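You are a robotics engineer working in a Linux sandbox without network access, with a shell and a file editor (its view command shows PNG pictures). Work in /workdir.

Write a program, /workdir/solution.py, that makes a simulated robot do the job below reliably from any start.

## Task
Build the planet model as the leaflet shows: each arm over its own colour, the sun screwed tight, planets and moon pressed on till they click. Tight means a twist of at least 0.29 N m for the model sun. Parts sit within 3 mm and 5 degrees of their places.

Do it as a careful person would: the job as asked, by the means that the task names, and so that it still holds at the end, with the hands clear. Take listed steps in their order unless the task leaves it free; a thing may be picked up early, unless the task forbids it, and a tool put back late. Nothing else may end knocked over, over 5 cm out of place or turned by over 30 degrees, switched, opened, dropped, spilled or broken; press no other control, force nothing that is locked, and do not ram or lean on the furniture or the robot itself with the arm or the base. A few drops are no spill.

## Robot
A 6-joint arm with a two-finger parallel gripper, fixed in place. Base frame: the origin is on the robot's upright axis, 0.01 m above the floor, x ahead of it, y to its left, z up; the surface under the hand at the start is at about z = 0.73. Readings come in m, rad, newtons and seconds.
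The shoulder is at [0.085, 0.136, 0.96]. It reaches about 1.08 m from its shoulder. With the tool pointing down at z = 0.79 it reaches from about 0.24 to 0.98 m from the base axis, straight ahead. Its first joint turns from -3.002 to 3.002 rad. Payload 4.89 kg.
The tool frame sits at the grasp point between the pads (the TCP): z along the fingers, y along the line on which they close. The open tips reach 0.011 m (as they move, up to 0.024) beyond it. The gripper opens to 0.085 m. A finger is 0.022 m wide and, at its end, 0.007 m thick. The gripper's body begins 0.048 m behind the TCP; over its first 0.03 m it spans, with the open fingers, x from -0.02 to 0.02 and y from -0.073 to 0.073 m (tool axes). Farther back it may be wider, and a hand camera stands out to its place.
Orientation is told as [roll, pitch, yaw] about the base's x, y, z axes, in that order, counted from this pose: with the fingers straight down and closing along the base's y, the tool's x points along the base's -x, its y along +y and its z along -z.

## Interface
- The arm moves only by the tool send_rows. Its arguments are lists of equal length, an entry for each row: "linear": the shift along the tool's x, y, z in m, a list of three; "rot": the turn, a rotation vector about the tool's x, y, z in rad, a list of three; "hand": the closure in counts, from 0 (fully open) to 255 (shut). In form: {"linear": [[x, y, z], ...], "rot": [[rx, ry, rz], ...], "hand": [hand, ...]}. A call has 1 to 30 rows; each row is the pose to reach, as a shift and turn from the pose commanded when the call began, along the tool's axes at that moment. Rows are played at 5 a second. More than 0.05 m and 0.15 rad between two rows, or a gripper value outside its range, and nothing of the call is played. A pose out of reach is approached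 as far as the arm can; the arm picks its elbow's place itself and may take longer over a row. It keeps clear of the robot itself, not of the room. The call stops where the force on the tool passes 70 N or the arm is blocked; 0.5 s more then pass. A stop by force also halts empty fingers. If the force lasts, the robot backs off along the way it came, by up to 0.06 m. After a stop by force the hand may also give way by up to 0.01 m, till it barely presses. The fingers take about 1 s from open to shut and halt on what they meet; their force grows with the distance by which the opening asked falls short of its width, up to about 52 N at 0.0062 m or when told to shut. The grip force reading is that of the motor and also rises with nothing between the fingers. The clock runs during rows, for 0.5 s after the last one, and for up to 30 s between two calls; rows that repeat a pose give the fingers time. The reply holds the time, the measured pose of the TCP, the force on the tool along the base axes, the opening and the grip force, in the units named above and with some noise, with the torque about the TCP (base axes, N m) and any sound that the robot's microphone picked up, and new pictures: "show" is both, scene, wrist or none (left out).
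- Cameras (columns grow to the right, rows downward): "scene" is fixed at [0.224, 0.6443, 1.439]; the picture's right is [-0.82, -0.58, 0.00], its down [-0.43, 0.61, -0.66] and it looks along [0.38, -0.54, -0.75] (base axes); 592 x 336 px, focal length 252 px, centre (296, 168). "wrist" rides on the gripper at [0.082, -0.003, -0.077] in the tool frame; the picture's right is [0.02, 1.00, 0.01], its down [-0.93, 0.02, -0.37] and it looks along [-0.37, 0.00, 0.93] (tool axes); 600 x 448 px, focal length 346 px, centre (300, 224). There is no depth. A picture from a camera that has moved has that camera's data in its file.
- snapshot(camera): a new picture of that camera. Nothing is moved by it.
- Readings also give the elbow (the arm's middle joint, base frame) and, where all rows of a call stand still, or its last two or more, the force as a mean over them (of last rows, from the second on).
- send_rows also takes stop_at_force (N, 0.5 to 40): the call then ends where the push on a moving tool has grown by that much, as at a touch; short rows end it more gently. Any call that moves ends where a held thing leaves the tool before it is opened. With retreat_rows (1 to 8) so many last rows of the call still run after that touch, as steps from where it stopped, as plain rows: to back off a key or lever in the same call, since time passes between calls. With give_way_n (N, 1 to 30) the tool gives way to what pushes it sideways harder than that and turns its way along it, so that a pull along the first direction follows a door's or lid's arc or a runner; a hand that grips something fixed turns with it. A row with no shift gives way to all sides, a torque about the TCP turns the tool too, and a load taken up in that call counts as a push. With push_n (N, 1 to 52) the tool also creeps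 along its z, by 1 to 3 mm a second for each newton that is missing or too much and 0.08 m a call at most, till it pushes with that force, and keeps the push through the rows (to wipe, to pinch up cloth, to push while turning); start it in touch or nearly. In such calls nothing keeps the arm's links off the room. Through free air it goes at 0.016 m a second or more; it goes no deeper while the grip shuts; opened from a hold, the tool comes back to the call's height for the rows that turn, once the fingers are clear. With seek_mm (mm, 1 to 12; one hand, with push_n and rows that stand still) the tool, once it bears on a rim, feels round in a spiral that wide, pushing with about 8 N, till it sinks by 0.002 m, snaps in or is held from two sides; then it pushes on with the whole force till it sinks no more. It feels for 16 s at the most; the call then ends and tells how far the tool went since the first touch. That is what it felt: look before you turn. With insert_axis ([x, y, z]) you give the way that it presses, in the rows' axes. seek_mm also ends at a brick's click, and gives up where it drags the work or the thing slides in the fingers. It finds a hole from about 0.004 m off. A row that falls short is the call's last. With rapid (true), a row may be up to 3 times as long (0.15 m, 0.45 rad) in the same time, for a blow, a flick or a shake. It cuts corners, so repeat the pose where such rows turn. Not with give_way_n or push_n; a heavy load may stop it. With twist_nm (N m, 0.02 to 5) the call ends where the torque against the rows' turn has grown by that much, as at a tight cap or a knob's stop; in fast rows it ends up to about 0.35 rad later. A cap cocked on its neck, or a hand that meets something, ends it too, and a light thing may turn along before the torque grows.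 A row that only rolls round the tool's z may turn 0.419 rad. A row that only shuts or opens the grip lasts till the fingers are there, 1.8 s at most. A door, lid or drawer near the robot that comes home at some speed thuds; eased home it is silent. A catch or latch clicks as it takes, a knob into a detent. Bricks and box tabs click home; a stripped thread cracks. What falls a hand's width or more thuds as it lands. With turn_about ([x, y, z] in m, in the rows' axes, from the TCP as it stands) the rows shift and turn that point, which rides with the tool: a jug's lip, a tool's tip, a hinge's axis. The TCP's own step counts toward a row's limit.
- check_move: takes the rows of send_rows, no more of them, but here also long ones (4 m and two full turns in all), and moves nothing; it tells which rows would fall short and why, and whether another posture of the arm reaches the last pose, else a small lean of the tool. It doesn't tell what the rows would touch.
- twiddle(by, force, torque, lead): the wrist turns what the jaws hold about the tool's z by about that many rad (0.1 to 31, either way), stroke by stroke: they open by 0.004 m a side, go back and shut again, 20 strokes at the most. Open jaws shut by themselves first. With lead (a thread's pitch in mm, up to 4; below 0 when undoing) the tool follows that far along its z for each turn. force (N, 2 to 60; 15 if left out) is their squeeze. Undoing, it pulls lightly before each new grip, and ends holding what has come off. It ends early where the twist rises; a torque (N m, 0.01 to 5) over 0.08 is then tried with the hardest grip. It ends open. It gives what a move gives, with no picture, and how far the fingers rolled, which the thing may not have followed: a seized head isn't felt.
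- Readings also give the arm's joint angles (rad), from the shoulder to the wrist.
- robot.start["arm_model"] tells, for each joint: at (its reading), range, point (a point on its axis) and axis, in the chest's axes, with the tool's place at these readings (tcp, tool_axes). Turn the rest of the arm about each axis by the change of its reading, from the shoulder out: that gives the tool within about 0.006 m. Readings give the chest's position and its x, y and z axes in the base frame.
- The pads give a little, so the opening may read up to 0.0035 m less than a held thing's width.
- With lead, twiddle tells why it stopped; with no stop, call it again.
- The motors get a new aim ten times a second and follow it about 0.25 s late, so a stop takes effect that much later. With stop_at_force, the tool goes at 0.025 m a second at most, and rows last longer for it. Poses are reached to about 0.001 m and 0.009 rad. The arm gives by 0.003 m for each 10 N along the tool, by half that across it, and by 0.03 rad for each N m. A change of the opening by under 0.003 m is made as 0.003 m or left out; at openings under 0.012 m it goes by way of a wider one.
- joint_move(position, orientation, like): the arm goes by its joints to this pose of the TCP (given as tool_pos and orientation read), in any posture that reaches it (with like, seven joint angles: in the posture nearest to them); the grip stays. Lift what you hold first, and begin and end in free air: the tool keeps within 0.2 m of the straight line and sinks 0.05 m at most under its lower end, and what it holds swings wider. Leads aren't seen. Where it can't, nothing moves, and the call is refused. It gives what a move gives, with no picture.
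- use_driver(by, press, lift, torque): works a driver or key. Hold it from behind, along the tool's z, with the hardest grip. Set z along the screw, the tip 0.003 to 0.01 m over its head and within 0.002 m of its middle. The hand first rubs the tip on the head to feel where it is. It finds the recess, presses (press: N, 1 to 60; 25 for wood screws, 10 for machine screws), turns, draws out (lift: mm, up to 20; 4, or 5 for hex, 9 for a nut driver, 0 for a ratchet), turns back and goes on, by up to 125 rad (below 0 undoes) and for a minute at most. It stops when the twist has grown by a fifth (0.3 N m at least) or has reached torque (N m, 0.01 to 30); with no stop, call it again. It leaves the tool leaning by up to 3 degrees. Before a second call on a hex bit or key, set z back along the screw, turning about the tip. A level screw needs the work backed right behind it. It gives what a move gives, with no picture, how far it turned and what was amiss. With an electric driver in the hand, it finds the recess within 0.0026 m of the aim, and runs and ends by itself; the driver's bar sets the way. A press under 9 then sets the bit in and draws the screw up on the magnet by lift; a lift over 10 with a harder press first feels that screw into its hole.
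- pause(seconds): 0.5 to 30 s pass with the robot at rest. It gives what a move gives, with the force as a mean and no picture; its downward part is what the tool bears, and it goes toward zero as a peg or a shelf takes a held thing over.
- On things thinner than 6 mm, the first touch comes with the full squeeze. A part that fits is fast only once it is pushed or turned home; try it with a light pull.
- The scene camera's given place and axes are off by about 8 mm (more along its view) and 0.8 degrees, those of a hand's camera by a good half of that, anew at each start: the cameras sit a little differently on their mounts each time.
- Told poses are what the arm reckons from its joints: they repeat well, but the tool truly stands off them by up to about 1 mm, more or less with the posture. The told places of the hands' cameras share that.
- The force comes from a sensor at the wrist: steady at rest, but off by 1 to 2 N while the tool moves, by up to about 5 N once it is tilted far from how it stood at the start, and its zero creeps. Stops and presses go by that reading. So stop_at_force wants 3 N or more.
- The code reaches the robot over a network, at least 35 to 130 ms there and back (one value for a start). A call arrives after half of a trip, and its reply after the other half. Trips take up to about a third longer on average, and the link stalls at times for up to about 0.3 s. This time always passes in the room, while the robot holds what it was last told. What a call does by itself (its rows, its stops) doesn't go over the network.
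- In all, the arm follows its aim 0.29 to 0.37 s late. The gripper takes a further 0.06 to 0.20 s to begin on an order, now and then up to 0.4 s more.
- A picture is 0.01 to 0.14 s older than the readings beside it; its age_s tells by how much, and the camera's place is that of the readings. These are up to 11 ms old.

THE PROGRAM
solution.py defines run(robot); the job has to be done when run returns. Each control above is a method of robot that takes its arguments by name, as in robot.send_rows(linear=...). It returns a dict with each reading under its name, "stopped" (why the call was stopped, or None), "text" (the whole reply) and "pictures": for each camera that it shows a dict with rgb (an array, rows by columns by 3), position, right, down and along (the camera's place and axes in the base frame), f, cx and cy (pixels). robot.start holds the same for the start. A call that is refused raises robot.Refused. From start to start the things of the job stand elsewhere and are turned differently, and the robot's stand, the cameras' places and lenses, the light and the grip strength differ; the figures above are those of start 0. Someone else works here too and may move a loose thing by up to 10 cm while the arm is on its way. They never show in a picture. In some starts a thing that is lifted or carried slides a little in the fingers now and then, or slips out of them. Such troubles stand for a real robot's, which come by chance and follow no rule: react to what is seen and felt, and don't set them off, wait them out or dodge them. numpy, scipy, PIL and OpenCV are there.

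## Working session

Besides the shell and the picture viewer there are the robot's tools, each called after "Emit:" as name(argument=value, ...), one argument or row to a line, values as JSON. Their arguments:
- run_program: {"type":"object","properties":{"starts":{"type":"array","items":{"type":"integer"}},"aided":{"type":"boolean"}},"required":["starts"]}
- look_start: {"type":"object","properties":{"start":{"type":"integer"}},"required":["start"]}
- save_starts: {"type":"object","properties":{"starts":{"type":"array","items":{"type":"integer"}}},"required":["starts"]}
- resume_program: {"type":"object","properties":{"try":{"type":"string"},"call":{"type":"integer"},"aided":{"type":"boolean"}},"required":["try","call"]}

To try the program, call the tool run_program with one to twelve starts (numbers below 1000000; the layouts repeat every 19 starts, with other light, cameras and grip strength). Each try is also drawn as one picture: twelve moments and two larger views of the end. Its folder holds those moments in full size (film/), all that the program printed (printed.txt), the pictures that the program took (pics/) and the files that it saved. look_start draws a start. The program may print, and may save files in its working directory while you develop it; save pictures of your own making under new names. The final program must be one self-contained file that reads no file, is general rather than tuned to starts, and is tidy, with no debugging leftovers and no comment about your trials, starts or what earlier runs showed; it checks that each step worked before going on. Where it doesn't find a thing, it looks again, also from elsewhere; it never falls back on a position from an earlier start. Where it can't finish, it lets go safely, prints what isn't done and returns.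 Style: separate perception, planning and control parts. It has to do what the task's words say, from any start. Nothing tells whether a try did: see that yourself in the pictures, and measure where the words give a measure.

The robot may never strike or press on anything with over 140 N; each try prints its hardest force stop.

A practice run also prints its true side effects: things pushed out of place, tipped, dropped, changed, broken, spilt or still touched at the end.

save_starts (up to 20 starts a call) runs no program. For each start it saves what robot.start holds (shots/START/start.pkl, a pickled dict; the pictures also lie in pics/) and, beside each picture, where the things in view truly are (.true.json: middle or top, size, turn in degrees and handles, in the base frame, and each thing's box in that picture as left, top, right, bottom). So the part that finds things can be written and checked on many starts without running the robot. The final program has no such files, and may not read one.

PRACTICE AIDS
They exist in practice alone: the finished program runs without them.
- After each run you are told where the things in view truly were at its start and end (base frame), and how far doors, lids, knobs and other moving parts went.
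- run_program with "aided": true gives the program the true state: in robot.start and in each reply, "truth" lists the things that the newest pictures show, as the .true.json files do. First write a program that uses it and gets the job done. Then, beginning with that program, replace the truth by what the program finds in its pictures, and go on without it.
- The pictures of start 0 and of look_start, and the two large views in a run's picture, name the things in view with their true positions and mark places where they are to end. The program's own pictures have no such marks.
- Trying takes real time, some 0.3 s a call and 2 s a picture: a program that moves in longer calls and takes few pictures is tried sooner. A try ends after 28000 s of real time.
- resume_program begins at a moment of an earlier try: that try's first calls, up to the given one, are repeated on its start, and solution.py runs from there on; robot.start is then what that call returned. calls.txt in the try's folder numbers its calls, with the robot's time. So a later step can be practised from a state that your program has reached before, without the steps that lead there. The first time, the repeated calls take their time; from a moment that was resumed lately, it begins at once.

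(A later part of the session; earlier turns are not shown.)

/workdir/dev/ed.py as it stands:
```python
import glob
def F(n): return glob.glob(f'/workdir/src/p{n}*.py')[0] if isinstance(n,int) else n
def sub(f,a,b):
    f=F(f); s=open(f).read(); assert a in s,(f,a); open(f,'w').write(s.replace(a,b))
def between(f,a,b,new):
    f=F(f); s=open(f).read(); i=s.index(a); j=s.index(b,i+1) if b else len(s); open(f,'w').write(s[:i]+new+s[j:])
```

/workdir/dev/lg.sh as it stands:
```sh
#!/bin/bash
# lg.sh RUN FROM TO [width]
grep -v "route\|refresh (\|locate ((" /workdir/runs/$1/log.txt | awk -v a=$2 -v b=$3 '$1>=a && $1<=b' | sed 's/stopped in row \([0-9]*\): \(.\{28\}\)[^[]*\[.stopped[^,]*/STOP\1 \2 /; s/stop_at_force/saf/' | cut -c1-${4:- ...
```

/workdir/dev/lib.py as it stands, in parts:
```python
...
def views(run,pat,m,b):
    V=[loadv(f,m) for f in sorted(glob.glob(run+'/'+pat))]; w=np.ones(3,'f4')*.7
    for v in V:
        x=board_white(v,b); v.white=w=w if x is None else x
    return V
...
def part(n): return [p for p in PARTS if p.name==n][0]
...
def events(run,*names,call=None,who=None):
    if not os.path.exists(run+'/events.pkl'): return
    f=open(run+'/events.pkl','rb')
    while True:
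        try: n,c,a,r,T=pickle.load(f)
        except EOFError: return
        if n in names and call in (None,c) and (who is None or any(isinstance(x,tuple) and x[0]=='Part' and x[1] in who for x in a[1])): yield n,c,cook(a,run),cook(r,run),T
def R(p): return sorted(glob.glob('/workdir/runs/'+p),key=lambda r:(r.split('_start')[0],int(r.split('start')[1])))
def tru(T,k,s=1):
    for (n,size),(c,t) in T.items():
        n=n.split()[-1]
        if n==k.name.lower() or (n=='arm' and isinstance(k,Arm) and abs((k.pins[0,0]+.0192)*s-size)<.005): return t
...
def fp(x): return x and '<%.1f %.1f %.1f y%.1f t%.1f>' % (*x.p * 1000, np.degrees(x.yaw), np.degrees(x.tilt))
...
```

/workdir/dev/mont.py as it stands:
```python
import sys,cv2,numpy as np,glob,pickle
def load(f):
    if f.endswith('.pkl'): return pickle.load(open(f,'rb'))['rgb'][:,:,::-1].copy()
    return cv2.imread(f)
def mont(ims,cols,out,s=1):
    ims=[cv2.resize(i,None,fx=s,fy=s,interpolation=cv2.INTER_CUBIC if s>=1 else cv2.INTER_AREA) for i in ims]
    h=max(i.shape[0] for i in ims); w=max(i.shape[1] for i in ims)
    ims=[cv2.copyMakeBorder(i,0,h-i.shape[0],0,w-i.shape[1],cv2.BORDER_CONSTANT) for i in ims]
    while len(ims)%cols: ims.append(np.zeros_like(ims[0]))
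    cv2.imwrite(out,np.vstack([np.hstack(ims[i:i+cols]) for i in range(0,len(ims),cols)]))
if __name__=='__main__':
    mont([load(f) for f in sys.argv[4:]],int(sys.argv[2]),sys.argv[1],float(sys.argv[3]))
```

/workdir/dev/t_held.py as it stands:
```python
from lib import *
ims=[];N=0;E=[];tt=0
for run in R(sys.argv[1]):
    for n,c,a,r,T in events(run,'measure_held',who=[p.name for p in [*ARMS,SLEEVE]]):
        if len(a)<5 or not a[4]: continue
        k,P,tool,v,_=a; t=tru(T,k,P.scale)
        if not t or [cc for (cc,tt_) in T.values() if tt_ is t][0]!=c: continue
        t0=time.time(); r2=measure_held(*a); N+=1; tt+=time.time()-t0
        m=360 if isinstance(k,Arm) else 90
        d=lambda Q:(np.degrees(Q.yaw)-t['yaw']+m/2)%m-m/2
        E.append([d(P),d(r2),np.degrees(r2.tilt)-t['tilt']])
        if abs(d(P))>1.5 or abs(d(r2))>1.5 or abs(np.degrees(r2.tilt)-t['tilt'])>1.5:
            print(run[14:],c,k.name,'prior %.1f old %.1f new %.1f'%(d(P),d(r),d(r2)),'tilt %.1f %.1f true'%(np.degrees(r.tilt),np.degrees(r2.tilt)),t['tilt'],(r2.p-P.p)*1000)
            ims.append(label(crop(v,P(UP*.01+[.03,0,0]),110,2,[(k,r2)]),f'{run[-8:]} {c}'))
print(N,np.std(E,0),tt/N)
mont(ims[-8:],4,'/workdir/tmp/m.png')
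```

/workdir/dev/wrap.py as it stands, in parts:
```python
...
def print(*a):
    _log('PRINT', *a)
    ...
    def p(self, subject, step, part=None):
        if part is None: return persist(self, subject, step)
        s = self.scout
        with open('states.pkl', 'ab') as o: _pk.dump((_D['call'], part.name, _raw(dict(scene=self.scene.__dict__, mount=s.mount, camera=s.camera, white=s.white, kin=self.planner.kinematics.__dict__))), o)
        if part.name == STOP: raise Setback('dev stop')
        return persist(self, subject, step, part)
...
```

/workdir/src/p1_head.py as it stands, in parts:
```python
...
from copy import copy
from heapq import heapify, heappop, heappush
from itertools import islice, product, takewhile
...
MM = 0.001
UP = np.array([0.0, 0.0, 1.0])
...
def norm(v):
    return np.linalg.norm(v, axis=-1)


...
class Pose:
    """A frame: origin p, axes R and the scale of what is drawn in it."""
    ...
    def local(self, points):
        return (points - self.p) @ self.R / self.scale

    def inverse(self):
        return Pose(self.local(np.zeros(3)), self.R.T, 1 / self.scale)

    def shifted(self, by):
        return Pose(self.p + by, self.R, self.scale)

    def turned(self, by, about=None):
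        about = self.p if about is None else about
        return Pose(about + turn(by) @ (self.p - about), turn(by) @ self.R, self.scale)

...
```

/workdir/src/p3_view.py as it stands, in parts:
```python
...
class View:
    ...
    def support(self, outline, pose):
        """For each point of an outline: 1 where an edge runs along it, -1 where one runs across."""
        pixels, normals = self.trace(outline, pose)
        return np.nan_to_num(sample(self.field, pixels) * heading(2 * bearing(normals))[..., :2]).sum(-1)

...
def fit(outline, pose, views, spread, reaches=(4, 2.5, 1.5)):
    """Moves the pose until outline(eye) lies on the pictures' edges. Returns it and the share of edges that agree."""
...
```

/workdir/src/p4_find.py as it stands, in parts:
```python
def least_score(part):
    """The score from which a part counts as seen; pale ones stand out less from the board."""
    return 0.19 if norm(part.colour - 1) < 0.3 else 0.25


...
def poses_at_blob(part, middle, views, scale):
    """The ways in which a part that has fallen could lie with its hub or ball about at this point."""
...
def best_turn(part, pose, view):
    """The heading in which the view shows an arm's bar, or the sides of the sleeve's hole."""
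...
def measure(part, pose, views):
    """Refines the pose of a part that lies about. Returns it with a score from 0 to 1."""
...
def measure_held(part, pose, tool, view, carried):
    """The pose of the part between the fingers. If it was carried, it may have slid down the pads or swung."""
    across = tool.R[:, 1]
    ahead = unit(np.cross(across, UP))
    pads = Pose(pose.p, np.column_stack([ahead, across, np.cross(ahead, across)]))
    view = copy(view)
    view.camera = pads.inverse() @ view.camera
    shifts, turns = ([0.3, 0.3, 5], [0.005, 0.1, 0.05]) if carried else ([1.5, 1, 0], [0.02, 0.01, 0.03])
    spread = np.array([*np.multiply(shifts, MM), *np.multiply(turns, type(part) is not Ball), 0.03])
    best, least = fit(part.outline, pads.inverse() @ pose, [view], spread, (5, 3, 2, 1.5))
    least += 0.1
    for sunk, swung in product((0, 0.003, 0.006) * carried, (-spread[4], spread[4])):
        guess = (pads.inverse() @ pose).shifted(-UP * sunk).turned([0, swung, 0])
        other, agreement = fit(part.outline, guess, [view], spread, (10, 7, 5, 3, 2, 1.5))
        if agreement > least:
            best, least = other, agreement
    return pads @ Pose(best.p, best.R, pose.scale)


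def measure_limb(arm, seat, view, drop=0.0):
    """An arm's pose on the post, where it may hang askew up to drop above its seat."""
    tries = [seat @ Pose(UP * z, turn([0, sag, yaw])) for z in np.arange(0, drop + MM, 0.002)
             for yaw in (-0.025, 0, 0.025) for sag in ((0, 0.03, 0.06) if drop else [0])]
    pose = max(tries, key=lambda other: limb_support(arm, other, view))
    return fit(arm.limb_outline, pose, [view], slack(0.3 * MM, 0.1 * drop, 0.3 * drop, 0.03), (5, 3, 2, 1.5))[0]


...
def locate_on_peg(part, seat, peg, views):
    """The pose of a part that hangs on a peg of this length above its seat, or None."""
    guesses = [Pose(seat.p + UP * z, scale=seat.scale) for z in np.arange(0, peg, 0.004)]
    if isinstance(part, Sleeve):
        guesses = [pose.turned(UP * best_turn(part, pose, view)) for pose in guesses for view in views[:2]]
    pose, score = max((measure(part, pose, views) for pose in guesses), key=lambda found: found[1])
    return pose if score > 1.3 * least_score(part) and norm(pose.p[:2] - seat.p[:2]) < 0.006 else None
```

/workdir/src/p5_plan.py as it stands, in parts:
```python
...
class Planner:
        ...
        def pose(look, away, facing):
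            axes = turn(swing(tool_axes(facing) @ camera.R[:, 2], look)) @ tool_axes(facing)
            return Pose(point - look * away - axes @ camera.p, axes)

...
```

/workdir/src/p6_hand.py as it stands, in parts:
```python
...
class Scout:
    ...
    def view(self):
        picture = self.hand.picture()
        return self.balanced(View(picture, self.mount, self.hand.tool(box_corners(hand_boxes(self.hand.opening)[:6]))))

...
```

View /workdir/tmp/m.png

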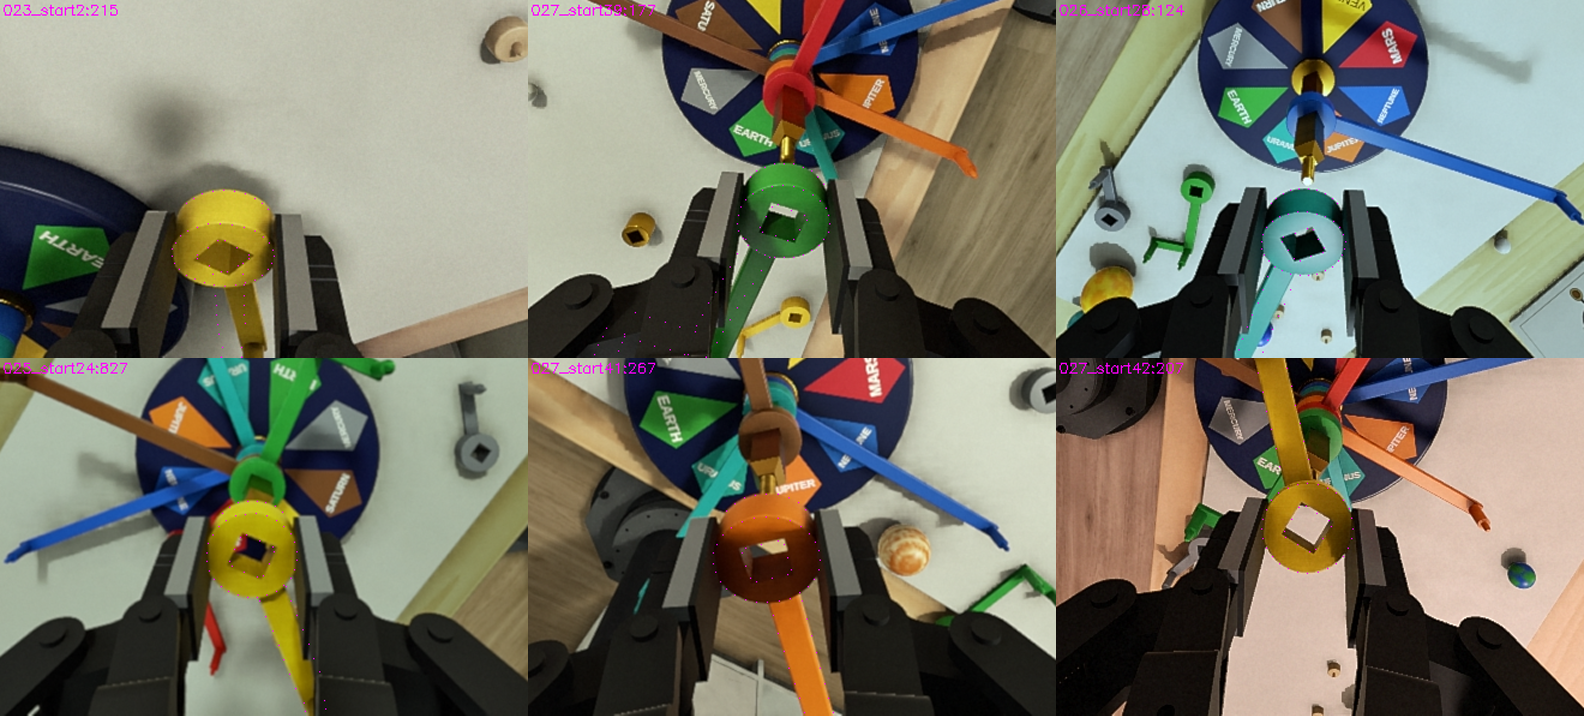

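```bash
cd /workdir/dev && python - <<'E'
from ed import *
between(4,"    best, least = fit(part.outline, pads.inverse() @ pose","def measure_limb",'''    held = pads.inverse() @ pose
    best, least = fit(part.outline, held, [view], spread, (5, 3, 2, 1.5))
    least += 0.07
    outline, swings = part.outline(held.local(view.camera.p)), product(*(spread[4:6, None] * np.linspace(-4, 4, 21)))
    slipped = [held.shifted(-UP * sunk).turned([0, *swung]) for swung in set(swings) for sunk in np.arange(5) * 1.5 * MM]
    for guess in nlargest(8 * carried, slipped, key=lambda other: view.support(outline, other).sum()):
        other, agreement = fit(part.outline, guess, [view], spread, (5, 3, 2, 1.5))
        if agreement > least:
            best, least = other, agreement
    return pads @ Pose(best.p, best.R, pose.scale)


''')
sub(1,"from heapq import heapify, heappop, heappush","from heapq import heapify, heappop, heappush, nlargest")
E
python t_held.py '02[0-7]*'
```

```text
023_start2 215 yellow arm prior -7.8 old -7.3 new -0.6 tilt 1.1 1.0 true 1 [-0.047  -0.0859  0.3385]
023_start4 130 blue arm prior 1.7 old 0.5 new 0.5 tilt 0.7 0.7 true 1 [ 0.0229 -0.139  -0.3916]
023_start4 253 red arm prior 1.8 old 0.5 new 0.5 tilt 6.5 6.5 true 8 [ 0.1316 -0.1289  0.0977]
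023_start8 281 sleeve prior -1.6 old -2.9 new -2.9 tilt 0.5 0.5 true 1 [-0.1481  0.0405 -2.3128]
025_start11 232 orange arm prior 0.3 old 0.8 new 0.8 tilt 3.4 3.4 true 6 [ 0.0665 -0.0926  0.9199]
025_start11 300 green arm prior 0.2 old 0.1 new -0.4 tilt 3.4 5.7 true 3 [0.1708 0.2224 0.9701]
025_start11 322 green arm prior -1.8 old -0.3 new -0.2 tilt 3.6 3.6 true 4 [-0.254  -0.225  -0.2563]
025_start17 66 grey arm prior 0.2 old 0.8 new 0.8 tilt 1.8 1.8 true 0 [ 0.0713  0.0144 -0.1189]
025_start17 273 teal arm prior 0.3 old 1.4 new 1.4 tilt 1.5 1.5 true 178 [-0.0212 -0.0447 -1.1463]
025_start24 769 orange arm prior -81.6 old -81.8 new -81.8 tilt 0.2 0.2 true 0 [ 0.0466 -0.1335  0.2963]
025_start24 827 yellow arm prior 0.2 old -0.8 new -0.8 tilt 3.0 3.0 true 0 [-0.033  -0.0284 -0.7399]
026_start22 472 yellow arm prior -0.0 old 0.2 new 0.2 tilt 1.6 1.6 true 0 [ 0.0185 -0.0249  1.3584]
026_start29 244 green arm prior 0.4 old -0.0 new -0.0 tilt 1.6 1.6 true 0 [-0.1055 -0.0733  0.9404]
026_start30 535 grey arm prior 7.1 old 0.3 new 0.3 tilt 2.0 2.2 true 3 [ 0.3444 -0.0072  0.9108]
027_start31 235 green arm prior 0.1 old 0.1 new 0.1 tilt 0.2 0.2 true 2 [-0.0017 -0.0034 -0.1676]
027_start35 86 blue arm prior -1.6 old 0.2 new 0.2 tilt 0.2 0.2 true 1 [0.0216 0.0694 0.7352]
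027_start37 73 blue arm prior 2.2 old -0.7 new -0.9 tilt 0.6 0.3 true 1 [-0.0004  0.0193  0.3594]
027_start37 165 red arm prior 1.9 old -0.0 new -0.0 tilt 3.9 3.9 true 3 [-0.1194 -0.1509 -0.4569]
027_start39 112 brown arm prior -1.6 old -0.6 new -0.6 tilt 7.0 7.0 true 7 [-0.0152  0.0044 -0.7053]
027_start39 177 green arm prior -4.6 old -5.3 new 0.2 tilt 2.2 1.7 true 1 [-0.0376  0.02    0.0098]
027_start40 223 yellow arm prior -0.2 old -0.1 new -0.1 tilt 2.7 2.7 true 1 [-0.0672 -0.103  -0.8683]
027_start41 267 orange arm prior -0.4 old -0.4 new -0.4 tilt 2.2 2.2 true 0 [ 0.0857 -0.0756 -0.8701]
027_start41 355 grey arm prior 2.9 old 0.9 new 0.9 tilt 1.6 1.6 true 0 [-0.0227 -0.0284 -0.9854]
027_start42 207 yellow arm prior -0.2 old -0.6 new -0.4 tilt 19.4 20.3 true 23 [ 0.1433 -0.1144 -2.964 ]
265 [ 5.0817  5.0355 10.8436] 0.19697164049688376
```

```bash
cd /workdir/dev && python - <<'E'
from ed import *
between(4,"def locate_on_peg",None,'''def locate_on_peg(part, seat, peg, views):
    """The pose of a part that hangs, perhaps askew, on a peg of this length above its seat; or None."""
    def best(guesses):
        found = [measure(part, pose, views) for pose in guesses]
        return max([(score, pose) for pose, score in found if norm(pose.p[:2] - seat.p[:2]) < 0.008],
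                   key=lambda result: result[0], default=(0.0, None))

    level = [Pose(seat.p + UP * z, scale=seat.scale) for z in np.arange(0, peg, 0.004)]
    if isinstance(part, Sleeve):
        level = [pose.turned(UP * best_turn(part, pose, view)) for pose in level for view in views[:2]]
    askew = [pose for depth in (0.008, 0.018)
             for pose in poses_at_blob(part, seat.p + UP * max(peg - depth, 0), views, seat.scale)]
    score, pose = best(level + askew)
    return pose if score > 1.3 * least_score(part) else None
''')
E
cat > t_peg2.py <<'E'
from lib import *
for run in R(sys.argv[1]):
    for n,c,a,r,T in events(run,'locate_on_peg'):
        k,seat,peg,V=a; t=tru(T,k,seat.scale); t0=time.time()
        r2=locate_on_peg(*a)
        print(run[14:],c,k.name,fp(seat),'old',fp(r),'new',fp(r2),r2 and '%.2f'%measure(k,r2,V)[1],t and (t['centre'],t['yaw'],t['tilt']),'%.1f'%(time.time()-t0))
E
python t_peg2.py '02[3-7]*' | cut -c1-200
```

```text
025_start11 132 brown arm <665.6 241.1 789.3 y-131.8 t0.0> old None new None None ([0.765, 0.515, 0.755], 73.0, 0) 1.5
025_start11 355 yellow arm <664.5 242.7 835.9 y-176.8 t0.0> old None new None None ([-0.128, 0.592, 0.006], 113.0, 0) 1.0
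025_start11 485 yellow arm <665.0 242.6 835.9 y-176.9 t0.0> old None new None None ([-0.128, 0.592, 0.006], 113.0, 0) 1.0
025_start11 615 yellow arm <665.3 242.7 835.9 y-176.8 t0.0> old None new None None ([-0.128, 0.592, 0.006], 113.0, 0) 1.0
025_start11 745 yellow arm <665.3 242.5 835.9 y-176.9 t0.0> old None new None None ([-0.128, 0.592, 0.006], 113.0, 0) 1.0
025_start11 875 yellow arm <665.3 242.7 835.9 y-176.9 t0.0> old None new None None ([-0.128, 0.592, 0.006], 113.0, 0) 1.0
025_start12 104 teal arm <743.8 236.9 791.4 y-39.0 t0.0> old None new None None ([0.869, 0.527, 0.765], -77.0, 90) 1.7
025_start12 234 teal arm <743.5 236.7 791.4 y-39.1 t0.0> old None new None None ([0.869, 0.527, 0.765], -77.0, 90) 1.8
025_start12 364 teal arm <743.5 236.6 791.4 y-39.1 t0.0> old None new None None ([0.869, 0.527, 0.765], -77.0, 90) 1.8
025_start12 494 teal arm <743.3 236.7 791.4 y-39.1 t0.0> old None new None None ([0.869, 0.527, 0.765], -77.0, 90) 1.7
025_start12 624 teal arm <743.3 236.7 791.4 y-39.1 t0.0> old None new None None ([0.869, 0.527, 0.765], -77.0, 90) 1.7
025_start13 198 blue arm <660.6 143.2 772.2 y-139.8 t0.0> old None new None None ([0.849, 0.361, 0.757], 80.0, 90) 1.8
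025_start13 348 teal arm <661.0 143.1 783.5 y130.2 t0.0> old None new None None ([0.936, 0.391, 0.761], 79.0, 0) 1.7
025_start13 479 orange arm <661.1 143.0 806.1 y175.2 t0.0> old None new None None ([0.718, 0.304, 0.768], -123.0, 6) 1.4
025_start13 727 green arm <661.8 143.1 828.6 y85.2 t0.0> old None new None None ([0.334, 0.527, 0.005], -104.0, 170) 1.6
025_start13 852 green arm <661.8 143.1 828.6 y85.2 t0.0> old None new None None ([0.334, 0.527, 0.005], -104.0, 170) 1.6
025_start13 977 green arm <661.8 143.1 828.6 y85.2 t0.0> old None new None None ([0.334, 0.527, 0.005], -104.0, 170) 1.7
025_start16 219 orange arm <678.8 185.4 810.0 y-91.4 t0.0> old None new None None ([0.134, 0.322, 0.006], -58.0, 173) 1.5
025_start16 355 orange arm <678.9 185.2 810.0 y-91.5 t0.0> old None new None None ([0.134, 0.322, 0.006], -58.0, 173) 1.5
025_start16 490 orange arm <678.5 185.1 810.0 y-91.5 t0.0> old None new None None ([0.134, 0.322, 0.006], -58.0, 173) 1.5
025_start16 625 orange arm <679.0 185.0 810.0 y-91.5 t0.0> old None new None None ([0.134, 0.322, 0.006], -58.0, 173) 1.5
025_start16 761 orange arm <679.0 185.1 810.0 y-91.5 t0.0> old None new None None ([0.134, 0.322, 0.006], -58.0, 173) 1.5
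025_start17 209 teal arm <773.8 201.6 791.0 y-37.3 t0.0> old None new None None ([0.671, 0.233, 0.76], -115.0, 175) 1.8
025_start24 253 brown arm <722.9 189.4 804.9 y-175.7 t0.0> old None new None None ([0.814, 0.44, 0.771], -91.0, 0) 1.6
025_start24 378 brown arm <722.4 189.4 804.9 y-175.8 t0.0> old None new None None ([0.814, 0.44, 0.771], -91.0, 0) 1.6
025_start24 507 brown arm <723.0 189.4 804.9 y-175.6 t0.0> old None new None None ([0.814, 0.44, 0.771], -91.0, 0) 1.6
025_start24 636 brown arm <723.4 189.3 804.9 y-175.6 t0.0> old None new None None ([0.814, 0.44, 0.771], -91.0, 0) 1.6
025_start24 892 sleeve <723.2 189.8 874.7 y-175.6 t0.0> old None new None None ([0.722, 0.19, 0.86], 5.0, 1) 0.5
025_start24 1020 sleeve <723.1 189.6 874.7 y-175.6 t0.0> old None new None None ([0.722, 0.19, 0.86], 5.0, 1) 0.5
025_start24 1148 sleeve <722.9 189.9 874.7 y-175.6 t0.0> old None new None None ([0.722, 0.19, 0.86], 5.0, 1) 0.5
025_start24 1276 sleeve <723.2 190.1 874.7 y-175.7 t0.0> old None new None None ([0.722, 0.19, 0.86], 5.0, 1) 0.5
025_start24 1404 sleeve <722.9 189.7 874.7 y-175.6 t0.0> old None new None None ([0.722, 0.19, 0.86], 5.0, 1) 0.6
025_start25 82 blue arm <452.1 582.2 765.9 y169.5 t0.0> old None new None None ([0.309, 0.68, 0.758], -104.0, 2) 1.6
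025_start25 190 teal arm <451.9 582.3 777.7 y79.5 t0.0> old None new None None ([0.534, 0.578, 0.912], 18.0, 42) 1.5
026_start22 130 blue arm <604.2 195.4 770.6 y-80.8 t0.0> old None new None None ([0.797, 0.544, 0.759], 97.0, 0) 1.8
026_start22 291 red arm <605.3 196.3 817.4 y-35.7 t0.0> old None new None None ([0.581, 0.514, 0.759], 96.0, 0) 1.3
026_start22 405 yellow arm <606.2 196.2 840.8 y9.3 t0.0> old None new None None ([0.475, 0.556, 0.755], 127.0, 13) 1.0
026_start22 692 sun <607.2 196.2 903.7 y54.4 t0.0> old None new None None ([0.669, -0.05, 0.767], 172.0, 54) 0.0
026_start22 896 Saturn <693.0 313.0 836.6 y53.8 t0.0> old None new None None ([0.634, -0.073, 0.761], 88.0, 155) 0.3
026_start22 1026 Saturn <693.0 313.0 836.6 y53.8 t0.0> old None new None None ([0.634, -0.073, 0.761], 88.0, 155) 0.3
026_start22 1228 Saturn <693.0 313.0 836.6 y53.8 t0.0> old None new None None ([0.634, -0.073, 0.761], 88.0, 155) 0.4
026_start22 1429 Saturn <693.0 313.0 836.6 y53.8 t0.0> old None new None None ([0.634, -0.073, 0.761], 88.0, 155) 0.4
026_start22 1630 Saturn <693.0 313.0 836.6 y53.8 t0.0> old None new None None ([0.634, -0.073, 0.761], 88.0, 155) 0.4
026_start22 1825 Saturn <693.0 313.0 836.6 y53.8 t0.0> old None new None None ([0.634, -0.073, 0.761], 88.0, 155) 0.4
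026_start23 82 blue arm <656.8 -242.5 773.7 y-13.3 t0.0> old None new None None ([0.965, -0.096, 0.762], 47.0, 0) 1.7
026_start23 300 green arm <658.2 -243.6 832.2 y-148.2 t0.0> old None new None None ([0.502, -0.439, 0.762], -97.0, 0) 1.5
026_start23 388 yellow arm <658.0 -243.0 844.0 y76.8 t0.0> old None new None None ([0.837, 0.025, 0.762], -174.0, 0) 1.0
026_start23 503 sleeve <658.3 -243.6 867.4 y121.8 t0.0> old None new None None ([0.834, -0.115, 0.757], -43.0, 0) 0.5
026_start23 855 Saturn <579.5 -121.9 839.7 y122.7 t0.0> old None new None None ([0.426, -0.522, 0.764], -34.0, 155) 0.4
026_start23 1112 Saturn <579.5 -121.9 839.7 y122.7 t0.0> old None new None None ([0.426, -0.522, 0.764], -34.0, 155) 0.4
026_start23 1368 Saturn <579.5 -121.9 839.7 y122.7 t0.0> old None new None None ([0.426, -0.522, 0.764], -34.0, 155) 0.4
026_start23 1628 Saturn <579.5 -121.9 839.7 y122.7 t0.0> old None new None None ([0.426, -0.522, 0.764], -34.0, 155) 0.4
026_start23 2051 Saturn <579.5 -121.9 839.7 y122.7 t0.0> old None new None None ([0.426, -0.522, 0.764], -34.0, 155) 0.4
026_start27 150 teal arm <632.2 86.8 793.7 y142.9 t0.0> old None new None None ([0.705, 0.41, 0.771], 88.0, 0) 1.7
026_start27 375 sleeve <632.4 87.4 874.2 y7.8 t0.0> old None new None None ([0.523, 0.221, 0.766], 126.0, 0) 0.6
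026_start27 1108 Saturn <775.7 98.4 847.1 y4.7 t0.0> old None new None None ([0.579, -0.272, 0.773], -10.0, 155) 0.4
026_start27 1824 Mercury <665.4 123.8 893.2 y49.8 t0.0> old None new None None ([0.588, -0.241, 0.765], 152.0, 62) 0.0
026_start28 223 green arm <666.5 157.4 823.2 y-117.5 t0.0> old None new None None ([0.649, 0.014, 0.756], -89.0, 0) 1.6
026_start28 375 sleeve <665.9 158.0 857.4 y152.2 t0.0> old None new None None ([0.688, 0.343, 0.75], -71.0, 0) 0.5
026_start28 824 Jupiter <667.0 255.0 842.1 y103.7 t0.8> old None new None None ([0.688, -0.081, 0.758], 172.0, 90) 0.0
026_start29 176 green arm <590.9 197.7 819.5 y141.5 t0.0> old None new None None ([0.677, 0.007, 0.753], 14.0, 0) 1.5
026_start29 266 yellow arm <591.3 197.8 830.7 y6.6 t0.0> old None new None None ([0.552, 0.456, 0.753], 41.0, 0) 1.0
026_start29 376 sleeve <591.2 197.6 853.2 y51.6 t0.0> old None new None None ([0.51, 0.349, 0.739], 171.0, 0) 0.5
026_start29 836 Jupiter <520.4 106.4 836.7 y-128.9 t0.0> old None new None None ([0.602, -0.098, 0.757], -85.0, 0) 0.0
026_start29 1507 Venus <654.6 195.1 862.8 y-1.3 t0.3> old None new None None ([0.622, -0.169, 0.749], -69.0, 55) 0.0
026_start30 102 teal arm <666.2 238.5 777.6 y3.1 t0.0> old None new None None ([0.698, 0.529, 0.755], 86.0, 0) 1.6
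026_start30 197 brown arm <666.3 238.4 789.3 y-132.0 t0.0> old None new None None ([0.756, 0.541, 0.755], 87.0, 0) 1.6
026_start30 351 green arm <666.8 238.5 824.1 y-42.0 t0.0> old None new None None ([0.636, -0.047, 0.754], 143.0, 90) 1.6
026_start30 450 yellow arm <666.8 238.5 835.8 y-176.9 t0.0> old None new None None ([0.466, 0.538, 0.746], 88.0, 0) 1.0
026_start30 1122 Saturn <548.2 164.1 831.6 y-146.0 t0.4> old None new None None ([0.608, -0.201, 0.756], -84.0, 155) 0.4
026_start30 1378 Saturn <548.2 164.1 831.6 y-146.0 t0.4> old None new None None ([0.608, -0.201, 0.756], -84.0, 155) 0.4
026_start30 1569 Saturn <548.2 164.1 831.6 y-146.0 t0.4> old None new None None ([0.608, -0.201, 0.756], -84.0, 155) 0.4
026_start30 1701 Saturn <548.2 164.1 831.6 y-146.0 t0.4> old None new None None ([0.608, -0.201, 0.756], -84.0, 155) 0.4
026_start30 2154 Saturn <548.2 164.1 831.6 y-146.0 t0.4> old None new None None ([0.608, -0.201, 0.756], -84.0, 155) 0.4
026_start30 2344 Saturn <548.2 164.1 831.6 y-146.0 t0.4> old None new None None ([0.608, -0.201, 0.756], -84.0, 155) 0.4
027_start35 145 brown arm <677.5 185.1 798.0 y88.5 t0.0> old None new None None ([0.802, 0.442, 0.763], 93.0, 0) 1.3
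027_start39 200 green arm <639.1 -288.9 820.0 y32.9 t0.0> old None new <638.2 -288.2 861.2 y29.3 t20.0> 0.41 ([0.675, -0.278, 0.867], 29.0, 20) 1.6
027_start39 332 green arm <644.0 -306.9 820.0 y30.9 t0.0> old None new <643.9 -305.9 858.1 y31.0 t6.8> 0.33 ([0.68, -0.298, 0.867], 31.0, 7) 1.5
027_start39 455 green arm <647.9 -304.1 820.0 y50.7 t0.0> old None new <648.0 -303.8 860.0 y50.8 t14.8> 0.34 ([0.68, -0.283, 0.864], 51.0, 15) 1.5
027_start39 591 green arm <636.8 -321.1 820.0 y47.7 t0.0> old None new <636.6 -321.0 859.9 y47.7 t14.2> 0.37 ([0.67, -0.302, 0.864], 48.0, 15) 1.6
027_start41 176 brown arm <604.7 196.1 794.0 y54.4 t0.0> old None new None None ([0.75, 0.525, 0.759], -71.0, 0) 1.6
027_start42 424 Uranus <618.1 -405.2 821.6 y-104.4 t0.0> old None new None None ([0.398, -0.626, 0.753], 112.0, 123) 0.0
027_start42 582 Neptune <839.5 -290.5 809.8 y-14.4 t0.0> old None new None None ([0.748, -0.422, 0.761], -115.0, 0) 0.0
```

```bash
cd /workdir && dev/lg.sh 027_start35 56 66 220; dev/lg.sh 027_start40 252 263 220;  dev/lg.sh 027_start33 604 616 220
```

```text
  56  149.4     . 14 255  [0.7358, 0.5013, 0.8425] [0.498, -0.185, 0.988] F [-0.8, 0.5, 0.9] T -0.05 w 0.0  
  57  150.5     . 2 255 {'show': 'wrist'} [0.7358, 0.5015, 0.8427] [0.498, -0.185, 0.988] F [-0.8, 0.4, 1.0] T -0.04 w 0.0  
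  57  150.5 identify ( blue arm (v55 v57)) -> True  0.59
  57  150.5 inspect ( blue arm) -> <734.9 548.0 748.6 y-81.0 t0.4>  TRUE@57 [0.749, 0.46, 0.763] y-81.0 t0 z[0.749, 0.777]
  57  150.5 grasp ( blue arm T1 1.082) -> (<0.0 0.0 24.3 y-30.0 t180.0> 0.02904 0.04104 [0. 0. 1.])  
  57  150.5 > pick ( blue arm (<0.0 0.0 24.3 y-30.0 t180.0> 0.02904 0.04104 [0. 0. 1.]))
  58  152.6     . 2 132  [0.7358, 0.5014, 0.8427] [0.498, -0.185, 0.988] F [-0.7, 0.5, 0.9] T -0.04 w 0.0411  
  59  154.7     . 6 132  [0.735, 0.5481, 0.8159] [-0.007, -0.003, 1.204] F [-0.2, -0.4, 0.0] T 0.02 w 0.0411  
  60  155.8     . 2 132 {'show': 'wrist'} [0.735, 0.5481, 0.8158] [-0.007, -0.003, 1.204] F [0.1, -0.3, 0.2] T 0.02 w 0.0411  
  60  155.8 confirm (blue arm <734.9 548.0 748.6 y-81.0 t0.4> v60) -> <734.8 547.7 748.6 y-81.0 t0.4>  TRUE@60 [0.749, 0.46, 0.763] y-81.0 t0 z[0.749, 0.777]
  61  158.3     . 9 132 {'saf': 5} [0.7346, 0.5476, 0.7722] [-0.007, -0.003, 1.204] F [0.3, 0.1, 0.8] T 0.02 w 0.0411  
  62  160.0     . 2 255  [0.7345, 0.5478, 0.7729] [-0.007, -0.003, 1.204] F [-0.5, 0.1, 2.1] T 0.0 w 0.0  
  63  161.7     . 2 132  [0.7344, 0.548, 0.7721] [-0.007, -0.003, 1.203] F [-0.2, -0.6, 0.5] T 0.02 w 0.0408  
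  64  163.3     . 4 132  [0.7342, 0.5479, 0.8136] [-0.009, -0.003, 1.203] F [0.5, 0.3, 0.1] T 0.01 w 0.0408  
  64  163.3 PRINT blue arm: the fingers didn't close on it
  64  163.3 > install ( blue arm)
  65  164.6     . 3 132  [0.7043, 0.5069, 0.8393] [0.033, -0.298, 1.241] F [0.6, 0.2, 1.0] T 0.02 w 0.0408  
  66  165.7     . 2 132 {'show': 'wrist'} [0.7042, 0.5071, 0.8391] [0.035, -0.299, 1.239] F [0.8, -0.2, 0.7] T 0.03 w 0.0408  
 252  489.4     . 2 137 {'show': 'wrist'} [0.5646, 0.3775, 0.8527] [-0.04, -0.297, -0.003] F [0.0, -1.1, 0.4] T 0.05 w 0.04  
 253  493.8     . 18 137  [0.6428, 0.4305, 0.8539] [-0.351, -0.246, -1.742] F [0.1, 0.3, -0.2] T 0.01 w 0.04  
 254  494.8     . 2 137 {'show': 'wrist'} [0.6427, 0.4304, 0.8539] [-0.351, -0.246, -1.74] F [-0.1, -0.1, 0.0] T 0.0 w 0.04  
 254  494.8 identify ( sleeve (v252 v254)) -> True  0.75
 254  494.8 inspect ( sleeve) -> <616.3 388.3 746.5 y-17.7 t0.4>  TRUE@254 [0.616, 0.389, 0.755] y162.0 t0 z[0.747, 0.763]
 254  494.8 grasp ( sleeve T4 -1.78) -> (<1.7 -0.0 25.8 y99.9 t174.0> 0.02183 0.03383 [0. 0. 1.])  
 254  494.8 > pick ( sleeve (<1.7 -0.0 25.8 y99.9 t174.0> 0.02183 0.03383 [0. 0. 1.]))
 255  496.3     . 2 153  [0.6427, 0.4304, 0.8539] [-0.351, -0.246, -1.74] F [-0.1, 0.0, -0.2] T -0.01 w 0.0339  
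 256  497.8     . 4 153  [0.6164, 0.3884, 0.8374] [0.002, -0.099, -1.708] F [0.3, 0.0, 0.3] T -0.01 w 0.0339  
 257  498.7     . 1 153  [0.6166, 0.3885, 0.8142] [0.002, -0.101, -1.708] F [-0.1, -0.6, 0.3] T 0.0 w 0.0339  
 258  499.7     . 2 153 {'show': 'wrist'} [0.6165, 0.3884, 0.8141] [0.002, -0.099, -1.708] F [-0.3, -0.5, 0.5] T 0.0 w 0.0339  
 258  499.7 confirm (sleeve <616.3 388.3 746.5 y-17.7 t0.4> v258) -> <616.1 387.9 746.5 y-17.7 t0.4>  TRUE@258 [0.616, 0.389, 0.755] y162.0 t0 z[0.747, 0.763]
 259  502.2     . 9 153 {'saf': 5} [0.6166, 0.3885, 0.7728] [0.002, -0.101, -1.708] F [0.0, -0.5, 0.5] T 0.01 w 0.0339  
 260  503.9     . 2 255  [0.6165, 0.3886, 0.7728] [0.002, -0.101, -1.7] F [0.0, -0.6, 0.5] T 0.01 w 0.0  
 261  505.3     . 2 153  [0.6167, 0.3886, 0.7718] [0.002, -0.101, -1.7] F [0.0, -0.4, 0.5] T 0.0 w 0.0339  
 262  506.8     . 4 153  [0.6169, 0.3878, 0.8142] [0.002, -0.1, -1.7] F [0.3, -0.4, 0.4] T -0.02 w 0.0339  
 262  506.8 PRINT sleeve: the fingers didn't close on it
 262  506.8 > install ( sleeve)
 263  507.6     . 1 153  [0.6173, 0.3867, 0.8366] [0.002, -0.1, -1.7] F [0.0, 0.0, 0.0] T -0.02 w 0.0339  
 604 1227.3     . 4 255  [0.7414, -0.6057, 0.8124] [-0.004, -0.105, -0.694] F [0.4, 0.2, -1.4] T 0.0 w 0.0212  
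 605 1228.9     . 3 255  [0.6427, -0.5608, 0.8125] [-0.004, -0.103, -0.694] F [0.8, 0.1, -0.9] T 0.0 w 0.0212  
 606 1230.3     . 4 255  [0.6428, -0.5609, 0.991] [-0.004, -0.103, -0.694] F [0.4, 0.2, -1.3] T 0.0 w 0.0212  
 607 1233.8     . 14 255  [0.3646, -0.4357, 0.9906] [-0.004, -0.105, 1.079] F [0.7, -0.1, -0.9] T 0.02 w 0.0212  
 608 1234.9     . 2 255  [0.3649, -0.4353, 0.9271] [-0.004, -0.105, 1.077] F [0.8, -0.3, -0.6] T 0.04 w 0.0212  
 609 1236.0     . 2 255 {'show': 'wrist'} [0.3648, -0.4352, 0.9275] [-0.004, -0.105, 1.077] F [0.5, -0.1, -0.9] T 0.03 w 0.0212  
 609 1236.0 measure_held (Earth <364.9 -434.7 910.1 y101.5 t0.0> <364.8 -435.2 927.5 y-118.3 t174.0> v609 True) -> <365.1 -434.9 909.8 y101.5 t0.0>  TRUE@609 [0.366, -0.434, 0.909] y118.0 t90 z[0.896, 0.922]
 609 1236.0 track_stand (<445.1 -418.4 750.3 y11.3 t0.0> v609) -> <445.0 -418.5 750.3 y11.3 t0.0>  TRUE@609 [0.445, -0.418, 0.825] y-169.0 t0 z[0.75, 0.9]
 609 1236.0 measure_pin (green arm 0 <445.0 -418.5 833.9 y-168.7 t0.0> v609) -> [ 0.3648 -0.4346  0.8553]  TRUE@609 [0.407, -0.414, 0.848] y-169.0 t0 z[0.834, 0.862]
 610 1237.3     . 3 255  [0.3638, -0.4354, 0.8948] [-0.004, -0.105, 1.077] F [0.5, -0.3, -0.9] T 0.04 w 0.0212  
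 611 1239.6     . 12 255 {'saf': 4} [0.3638, -0.4356, 0.8902] [-0.004, -0.105, 1.077] F [0.4, -0.1, -0.3] T 0.05 w 0.0212 STOP8 the force on the tool change , as far along as the tool got"]
 611 1239.6 lower ( <364.8 -434.6 867.8 y101.3 t0.0> 0.0093 4 0.001) -> 0.004714  end<364.1 -435.3 872.5 y101.5 t0.0>
 612 1241.2     . 9 255 {'saf': 6} [0.3638, -0.4355, 0.8902] [-0.004, -0.105, 1.077] F [0.4, -0.2, -0.4] T 0.04 w 0.0212 STOP5 the force on the tool change , as far along as the tool got"]
 613 1242.9     . 9 255 {'saf': 9} [0.3637, -0.4355, 0.8902] [-0.004, -0.105, 1.077] F [0.1, 0.1, 0.1] T 0.04 w 0.0212 STOP6 the force on the tool change , as far along as the tool got"]
 614 1244.8     . 10 255 {'saf': 12} [0.3637, -0.4354, 0.8902] [-0.004, -0.105, 1.077] F [0.3, 0.1, 0.2] T 0.04 w 0.0212 STOP6 the force on the tool change , as far along as the tool got"]
 615 1246.3     . 4 255  [0.3637, -0.435, 0.9321] [-0.004, -0.105, 1.077] F [0.5, 0.3, -1.3] T -0.01 w 0.0212  
 615 1246.3 PRINT Earth: it doesn't click
 615 1246.3 > set_down ( T61)
 616 1248.3     . 6 255  [0.2985, -0.5547, 0.84] [-0.008, -0.105, 0.355] F [0.7, 0.1, -1.2] T 0.03 w 0.0212  
```

```bash
cd /workdir && grep "inspect ( blue" runs/027_start35/log.txt | cut -c1-170;  grep "inspect ( sleeve" runs/027_start40/log.txt | cut -c1-170; grep "orient_ball (Earth" runs/027_start33/log.txt | cut -c1-250; grep -h "orient_ball" runs/027*/log.txt | sed 's/.*orient_ball (\(\S*\) .*-> (<.* t\(\S*\)> \(.\).*TRUE.* t\([0-9]*\) z.*/\1 \2 \3 \4/' | awk '$3=="N"{n++; d=$2-$4; if($4>5)t++; if(d>8||d<-8)print} END{print n,t}'
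```

```text
  57  150.5 inspect ( blue arm) -> <734.9 548.0 748.6 y-81.0 t0.4>  TRUE@57 [0.749, 0.46, 0.763] y-81.0 t0 z[0.749, 0.777]
  74  182.2 inspect ( blue arm) -> <728.9 459.9 748.7 y-81.8 t0.2> 3.0s TRUE@74 [0.742, 0.372, 0.763] y-82.0 t0 z[0.749, 0.777]
  58  139.3 inspect ( sleeve) -> <668.0 364.2 746.8 y71.4 t0.8>  TRUE@58 [0.668, 0.365, 0.755] y-109.0 t0 z[0.747, 0.763]
 254  494.8 inspect ( sleeve) -> <616.3 388.3 746.5 y-17.7 t0.4>  TRUE@254 [0.616, 0.389, 0.755] y162.0 t0 z[0.747, 0.763]
 271  522.6 inspect ( sleeve) -> <648.8 450.9 746.6 y71.1 t0.2> 1.2s TRUE@271 [0.648, 0.451, 0.755] y161.0 t0 z[0.747, 0.763]
 589 1200.7 orient_ball (Earth <742.4 -606.9 752.7 y0.0 t0.0> (v585 v587 v589) <564.7 -463.6 750.3 y-141.2 t0.0> True) -> (<742.4 -606.9 752.7 y0.0 t0.0> [ 0.2929 -0.9528  0.0797])  TRUE@589 [0.742, -0.608, 0.752] y16.0 t90 z[0.739, 0.765]
 591 1204.2 orient_ball (Earth <742.5 -606.9 752.8 y0.0 t0.0> (v585 v587 v589 v591) <564.7 -463.6 750.3 y-141.2 t0.0> True) -> (<742.5 -606.9 752.8 y0.0 t0.0> [ 0.2929 -0.9528  0.0797])  TRUE@591 [0.742, -0.608, 0.752] y16.0 t90 z[0.739, 0.765]
 593 1207.5 orient_ball (Earth <742.5 -606.9 752.8 y0.0 t0.0> (v585 v587 v589 v591 v593) <564.7 -463.6 750.3 y-141.2 t0.0> True) -> (<742.5 -606.9 752.8 y0.0 t0.0> [ 0.2933 -0.9027 -0.3148])  TRUE@593 [0.742, -0.608, 0.752] y16.0 t90 z[0.739, 0.765]
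 595 1211.5 orient_ball (Earth <742.5 -606.9 752.8 y0.0 t0.0> (v585 v587 v589 v591 v593 v595) <564.7 -463.6 750.3 y-141.2 t0.0> True) -> (<742.5 -606.9 752.8 y0.0 t0.0> [ 0.2546 -0.9373 -0.2379])  TRUE@595 [0.742, -0.608, 0.752] y16.0 t90 z[0.739, 0.
 597 1214.8 orient_ball (Earth <742.5 -607.0 752.9 y0.0 t0.0> (v585 v587 v589 v591 v593 v595 v597) <564.7 -463.6 750.3 y-141.2 t0.0> True) -> (<742.5 -607.0 752.9 y0.0 t0.0> [ 0.2546 -0.9373 -0.2379])  TRUE@597 [0.742, -0.608, 0.752] y16.0 t90 z[0.73
 639 1292.9 orient_ball (Earth <300.2 -554.3 761.0 y0.0 t0.0> (v628 v630 v634 v636 v639) <564.7 -463.6 750.3 y-141.2 t0.0> False) -> (<300.2 -554.3 761.0 y84.9 t90.9> None)  TRUE@639 [0.301, -0.554, 0.76] y77.0 t90 z[0.747, 0.773]
 663 1341.2 orient_ball (Earth <259.6 -601.3 761.5 y8.7 t57.8> (v654 v656 v659 v661 v663) <564.7 -463.6 750.3 y-141.2 t0.0> False) -> (<259.6 -601.3 761.5 y8.0 t58.3> None)  TRUE@663 [0.26, -0.601, 0.761] y71.0 t59 z[0.743, 0.778]
 683 1383.1 orient_ball (Earth <259.8 -601.5 762.6 y-29.9 t0.1> (v678 v680 v683) <564.7 -463.6 750.3 y-141.2 t0.0> True) -> (<259.8 -601.5 762.6 y0.0 t0.0> None)  TRUE@683 [0.26, -0.602, 0.762] y34.0 t0 z[0.75, 0.773]
Earth 67.8 N 59
105 9
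```

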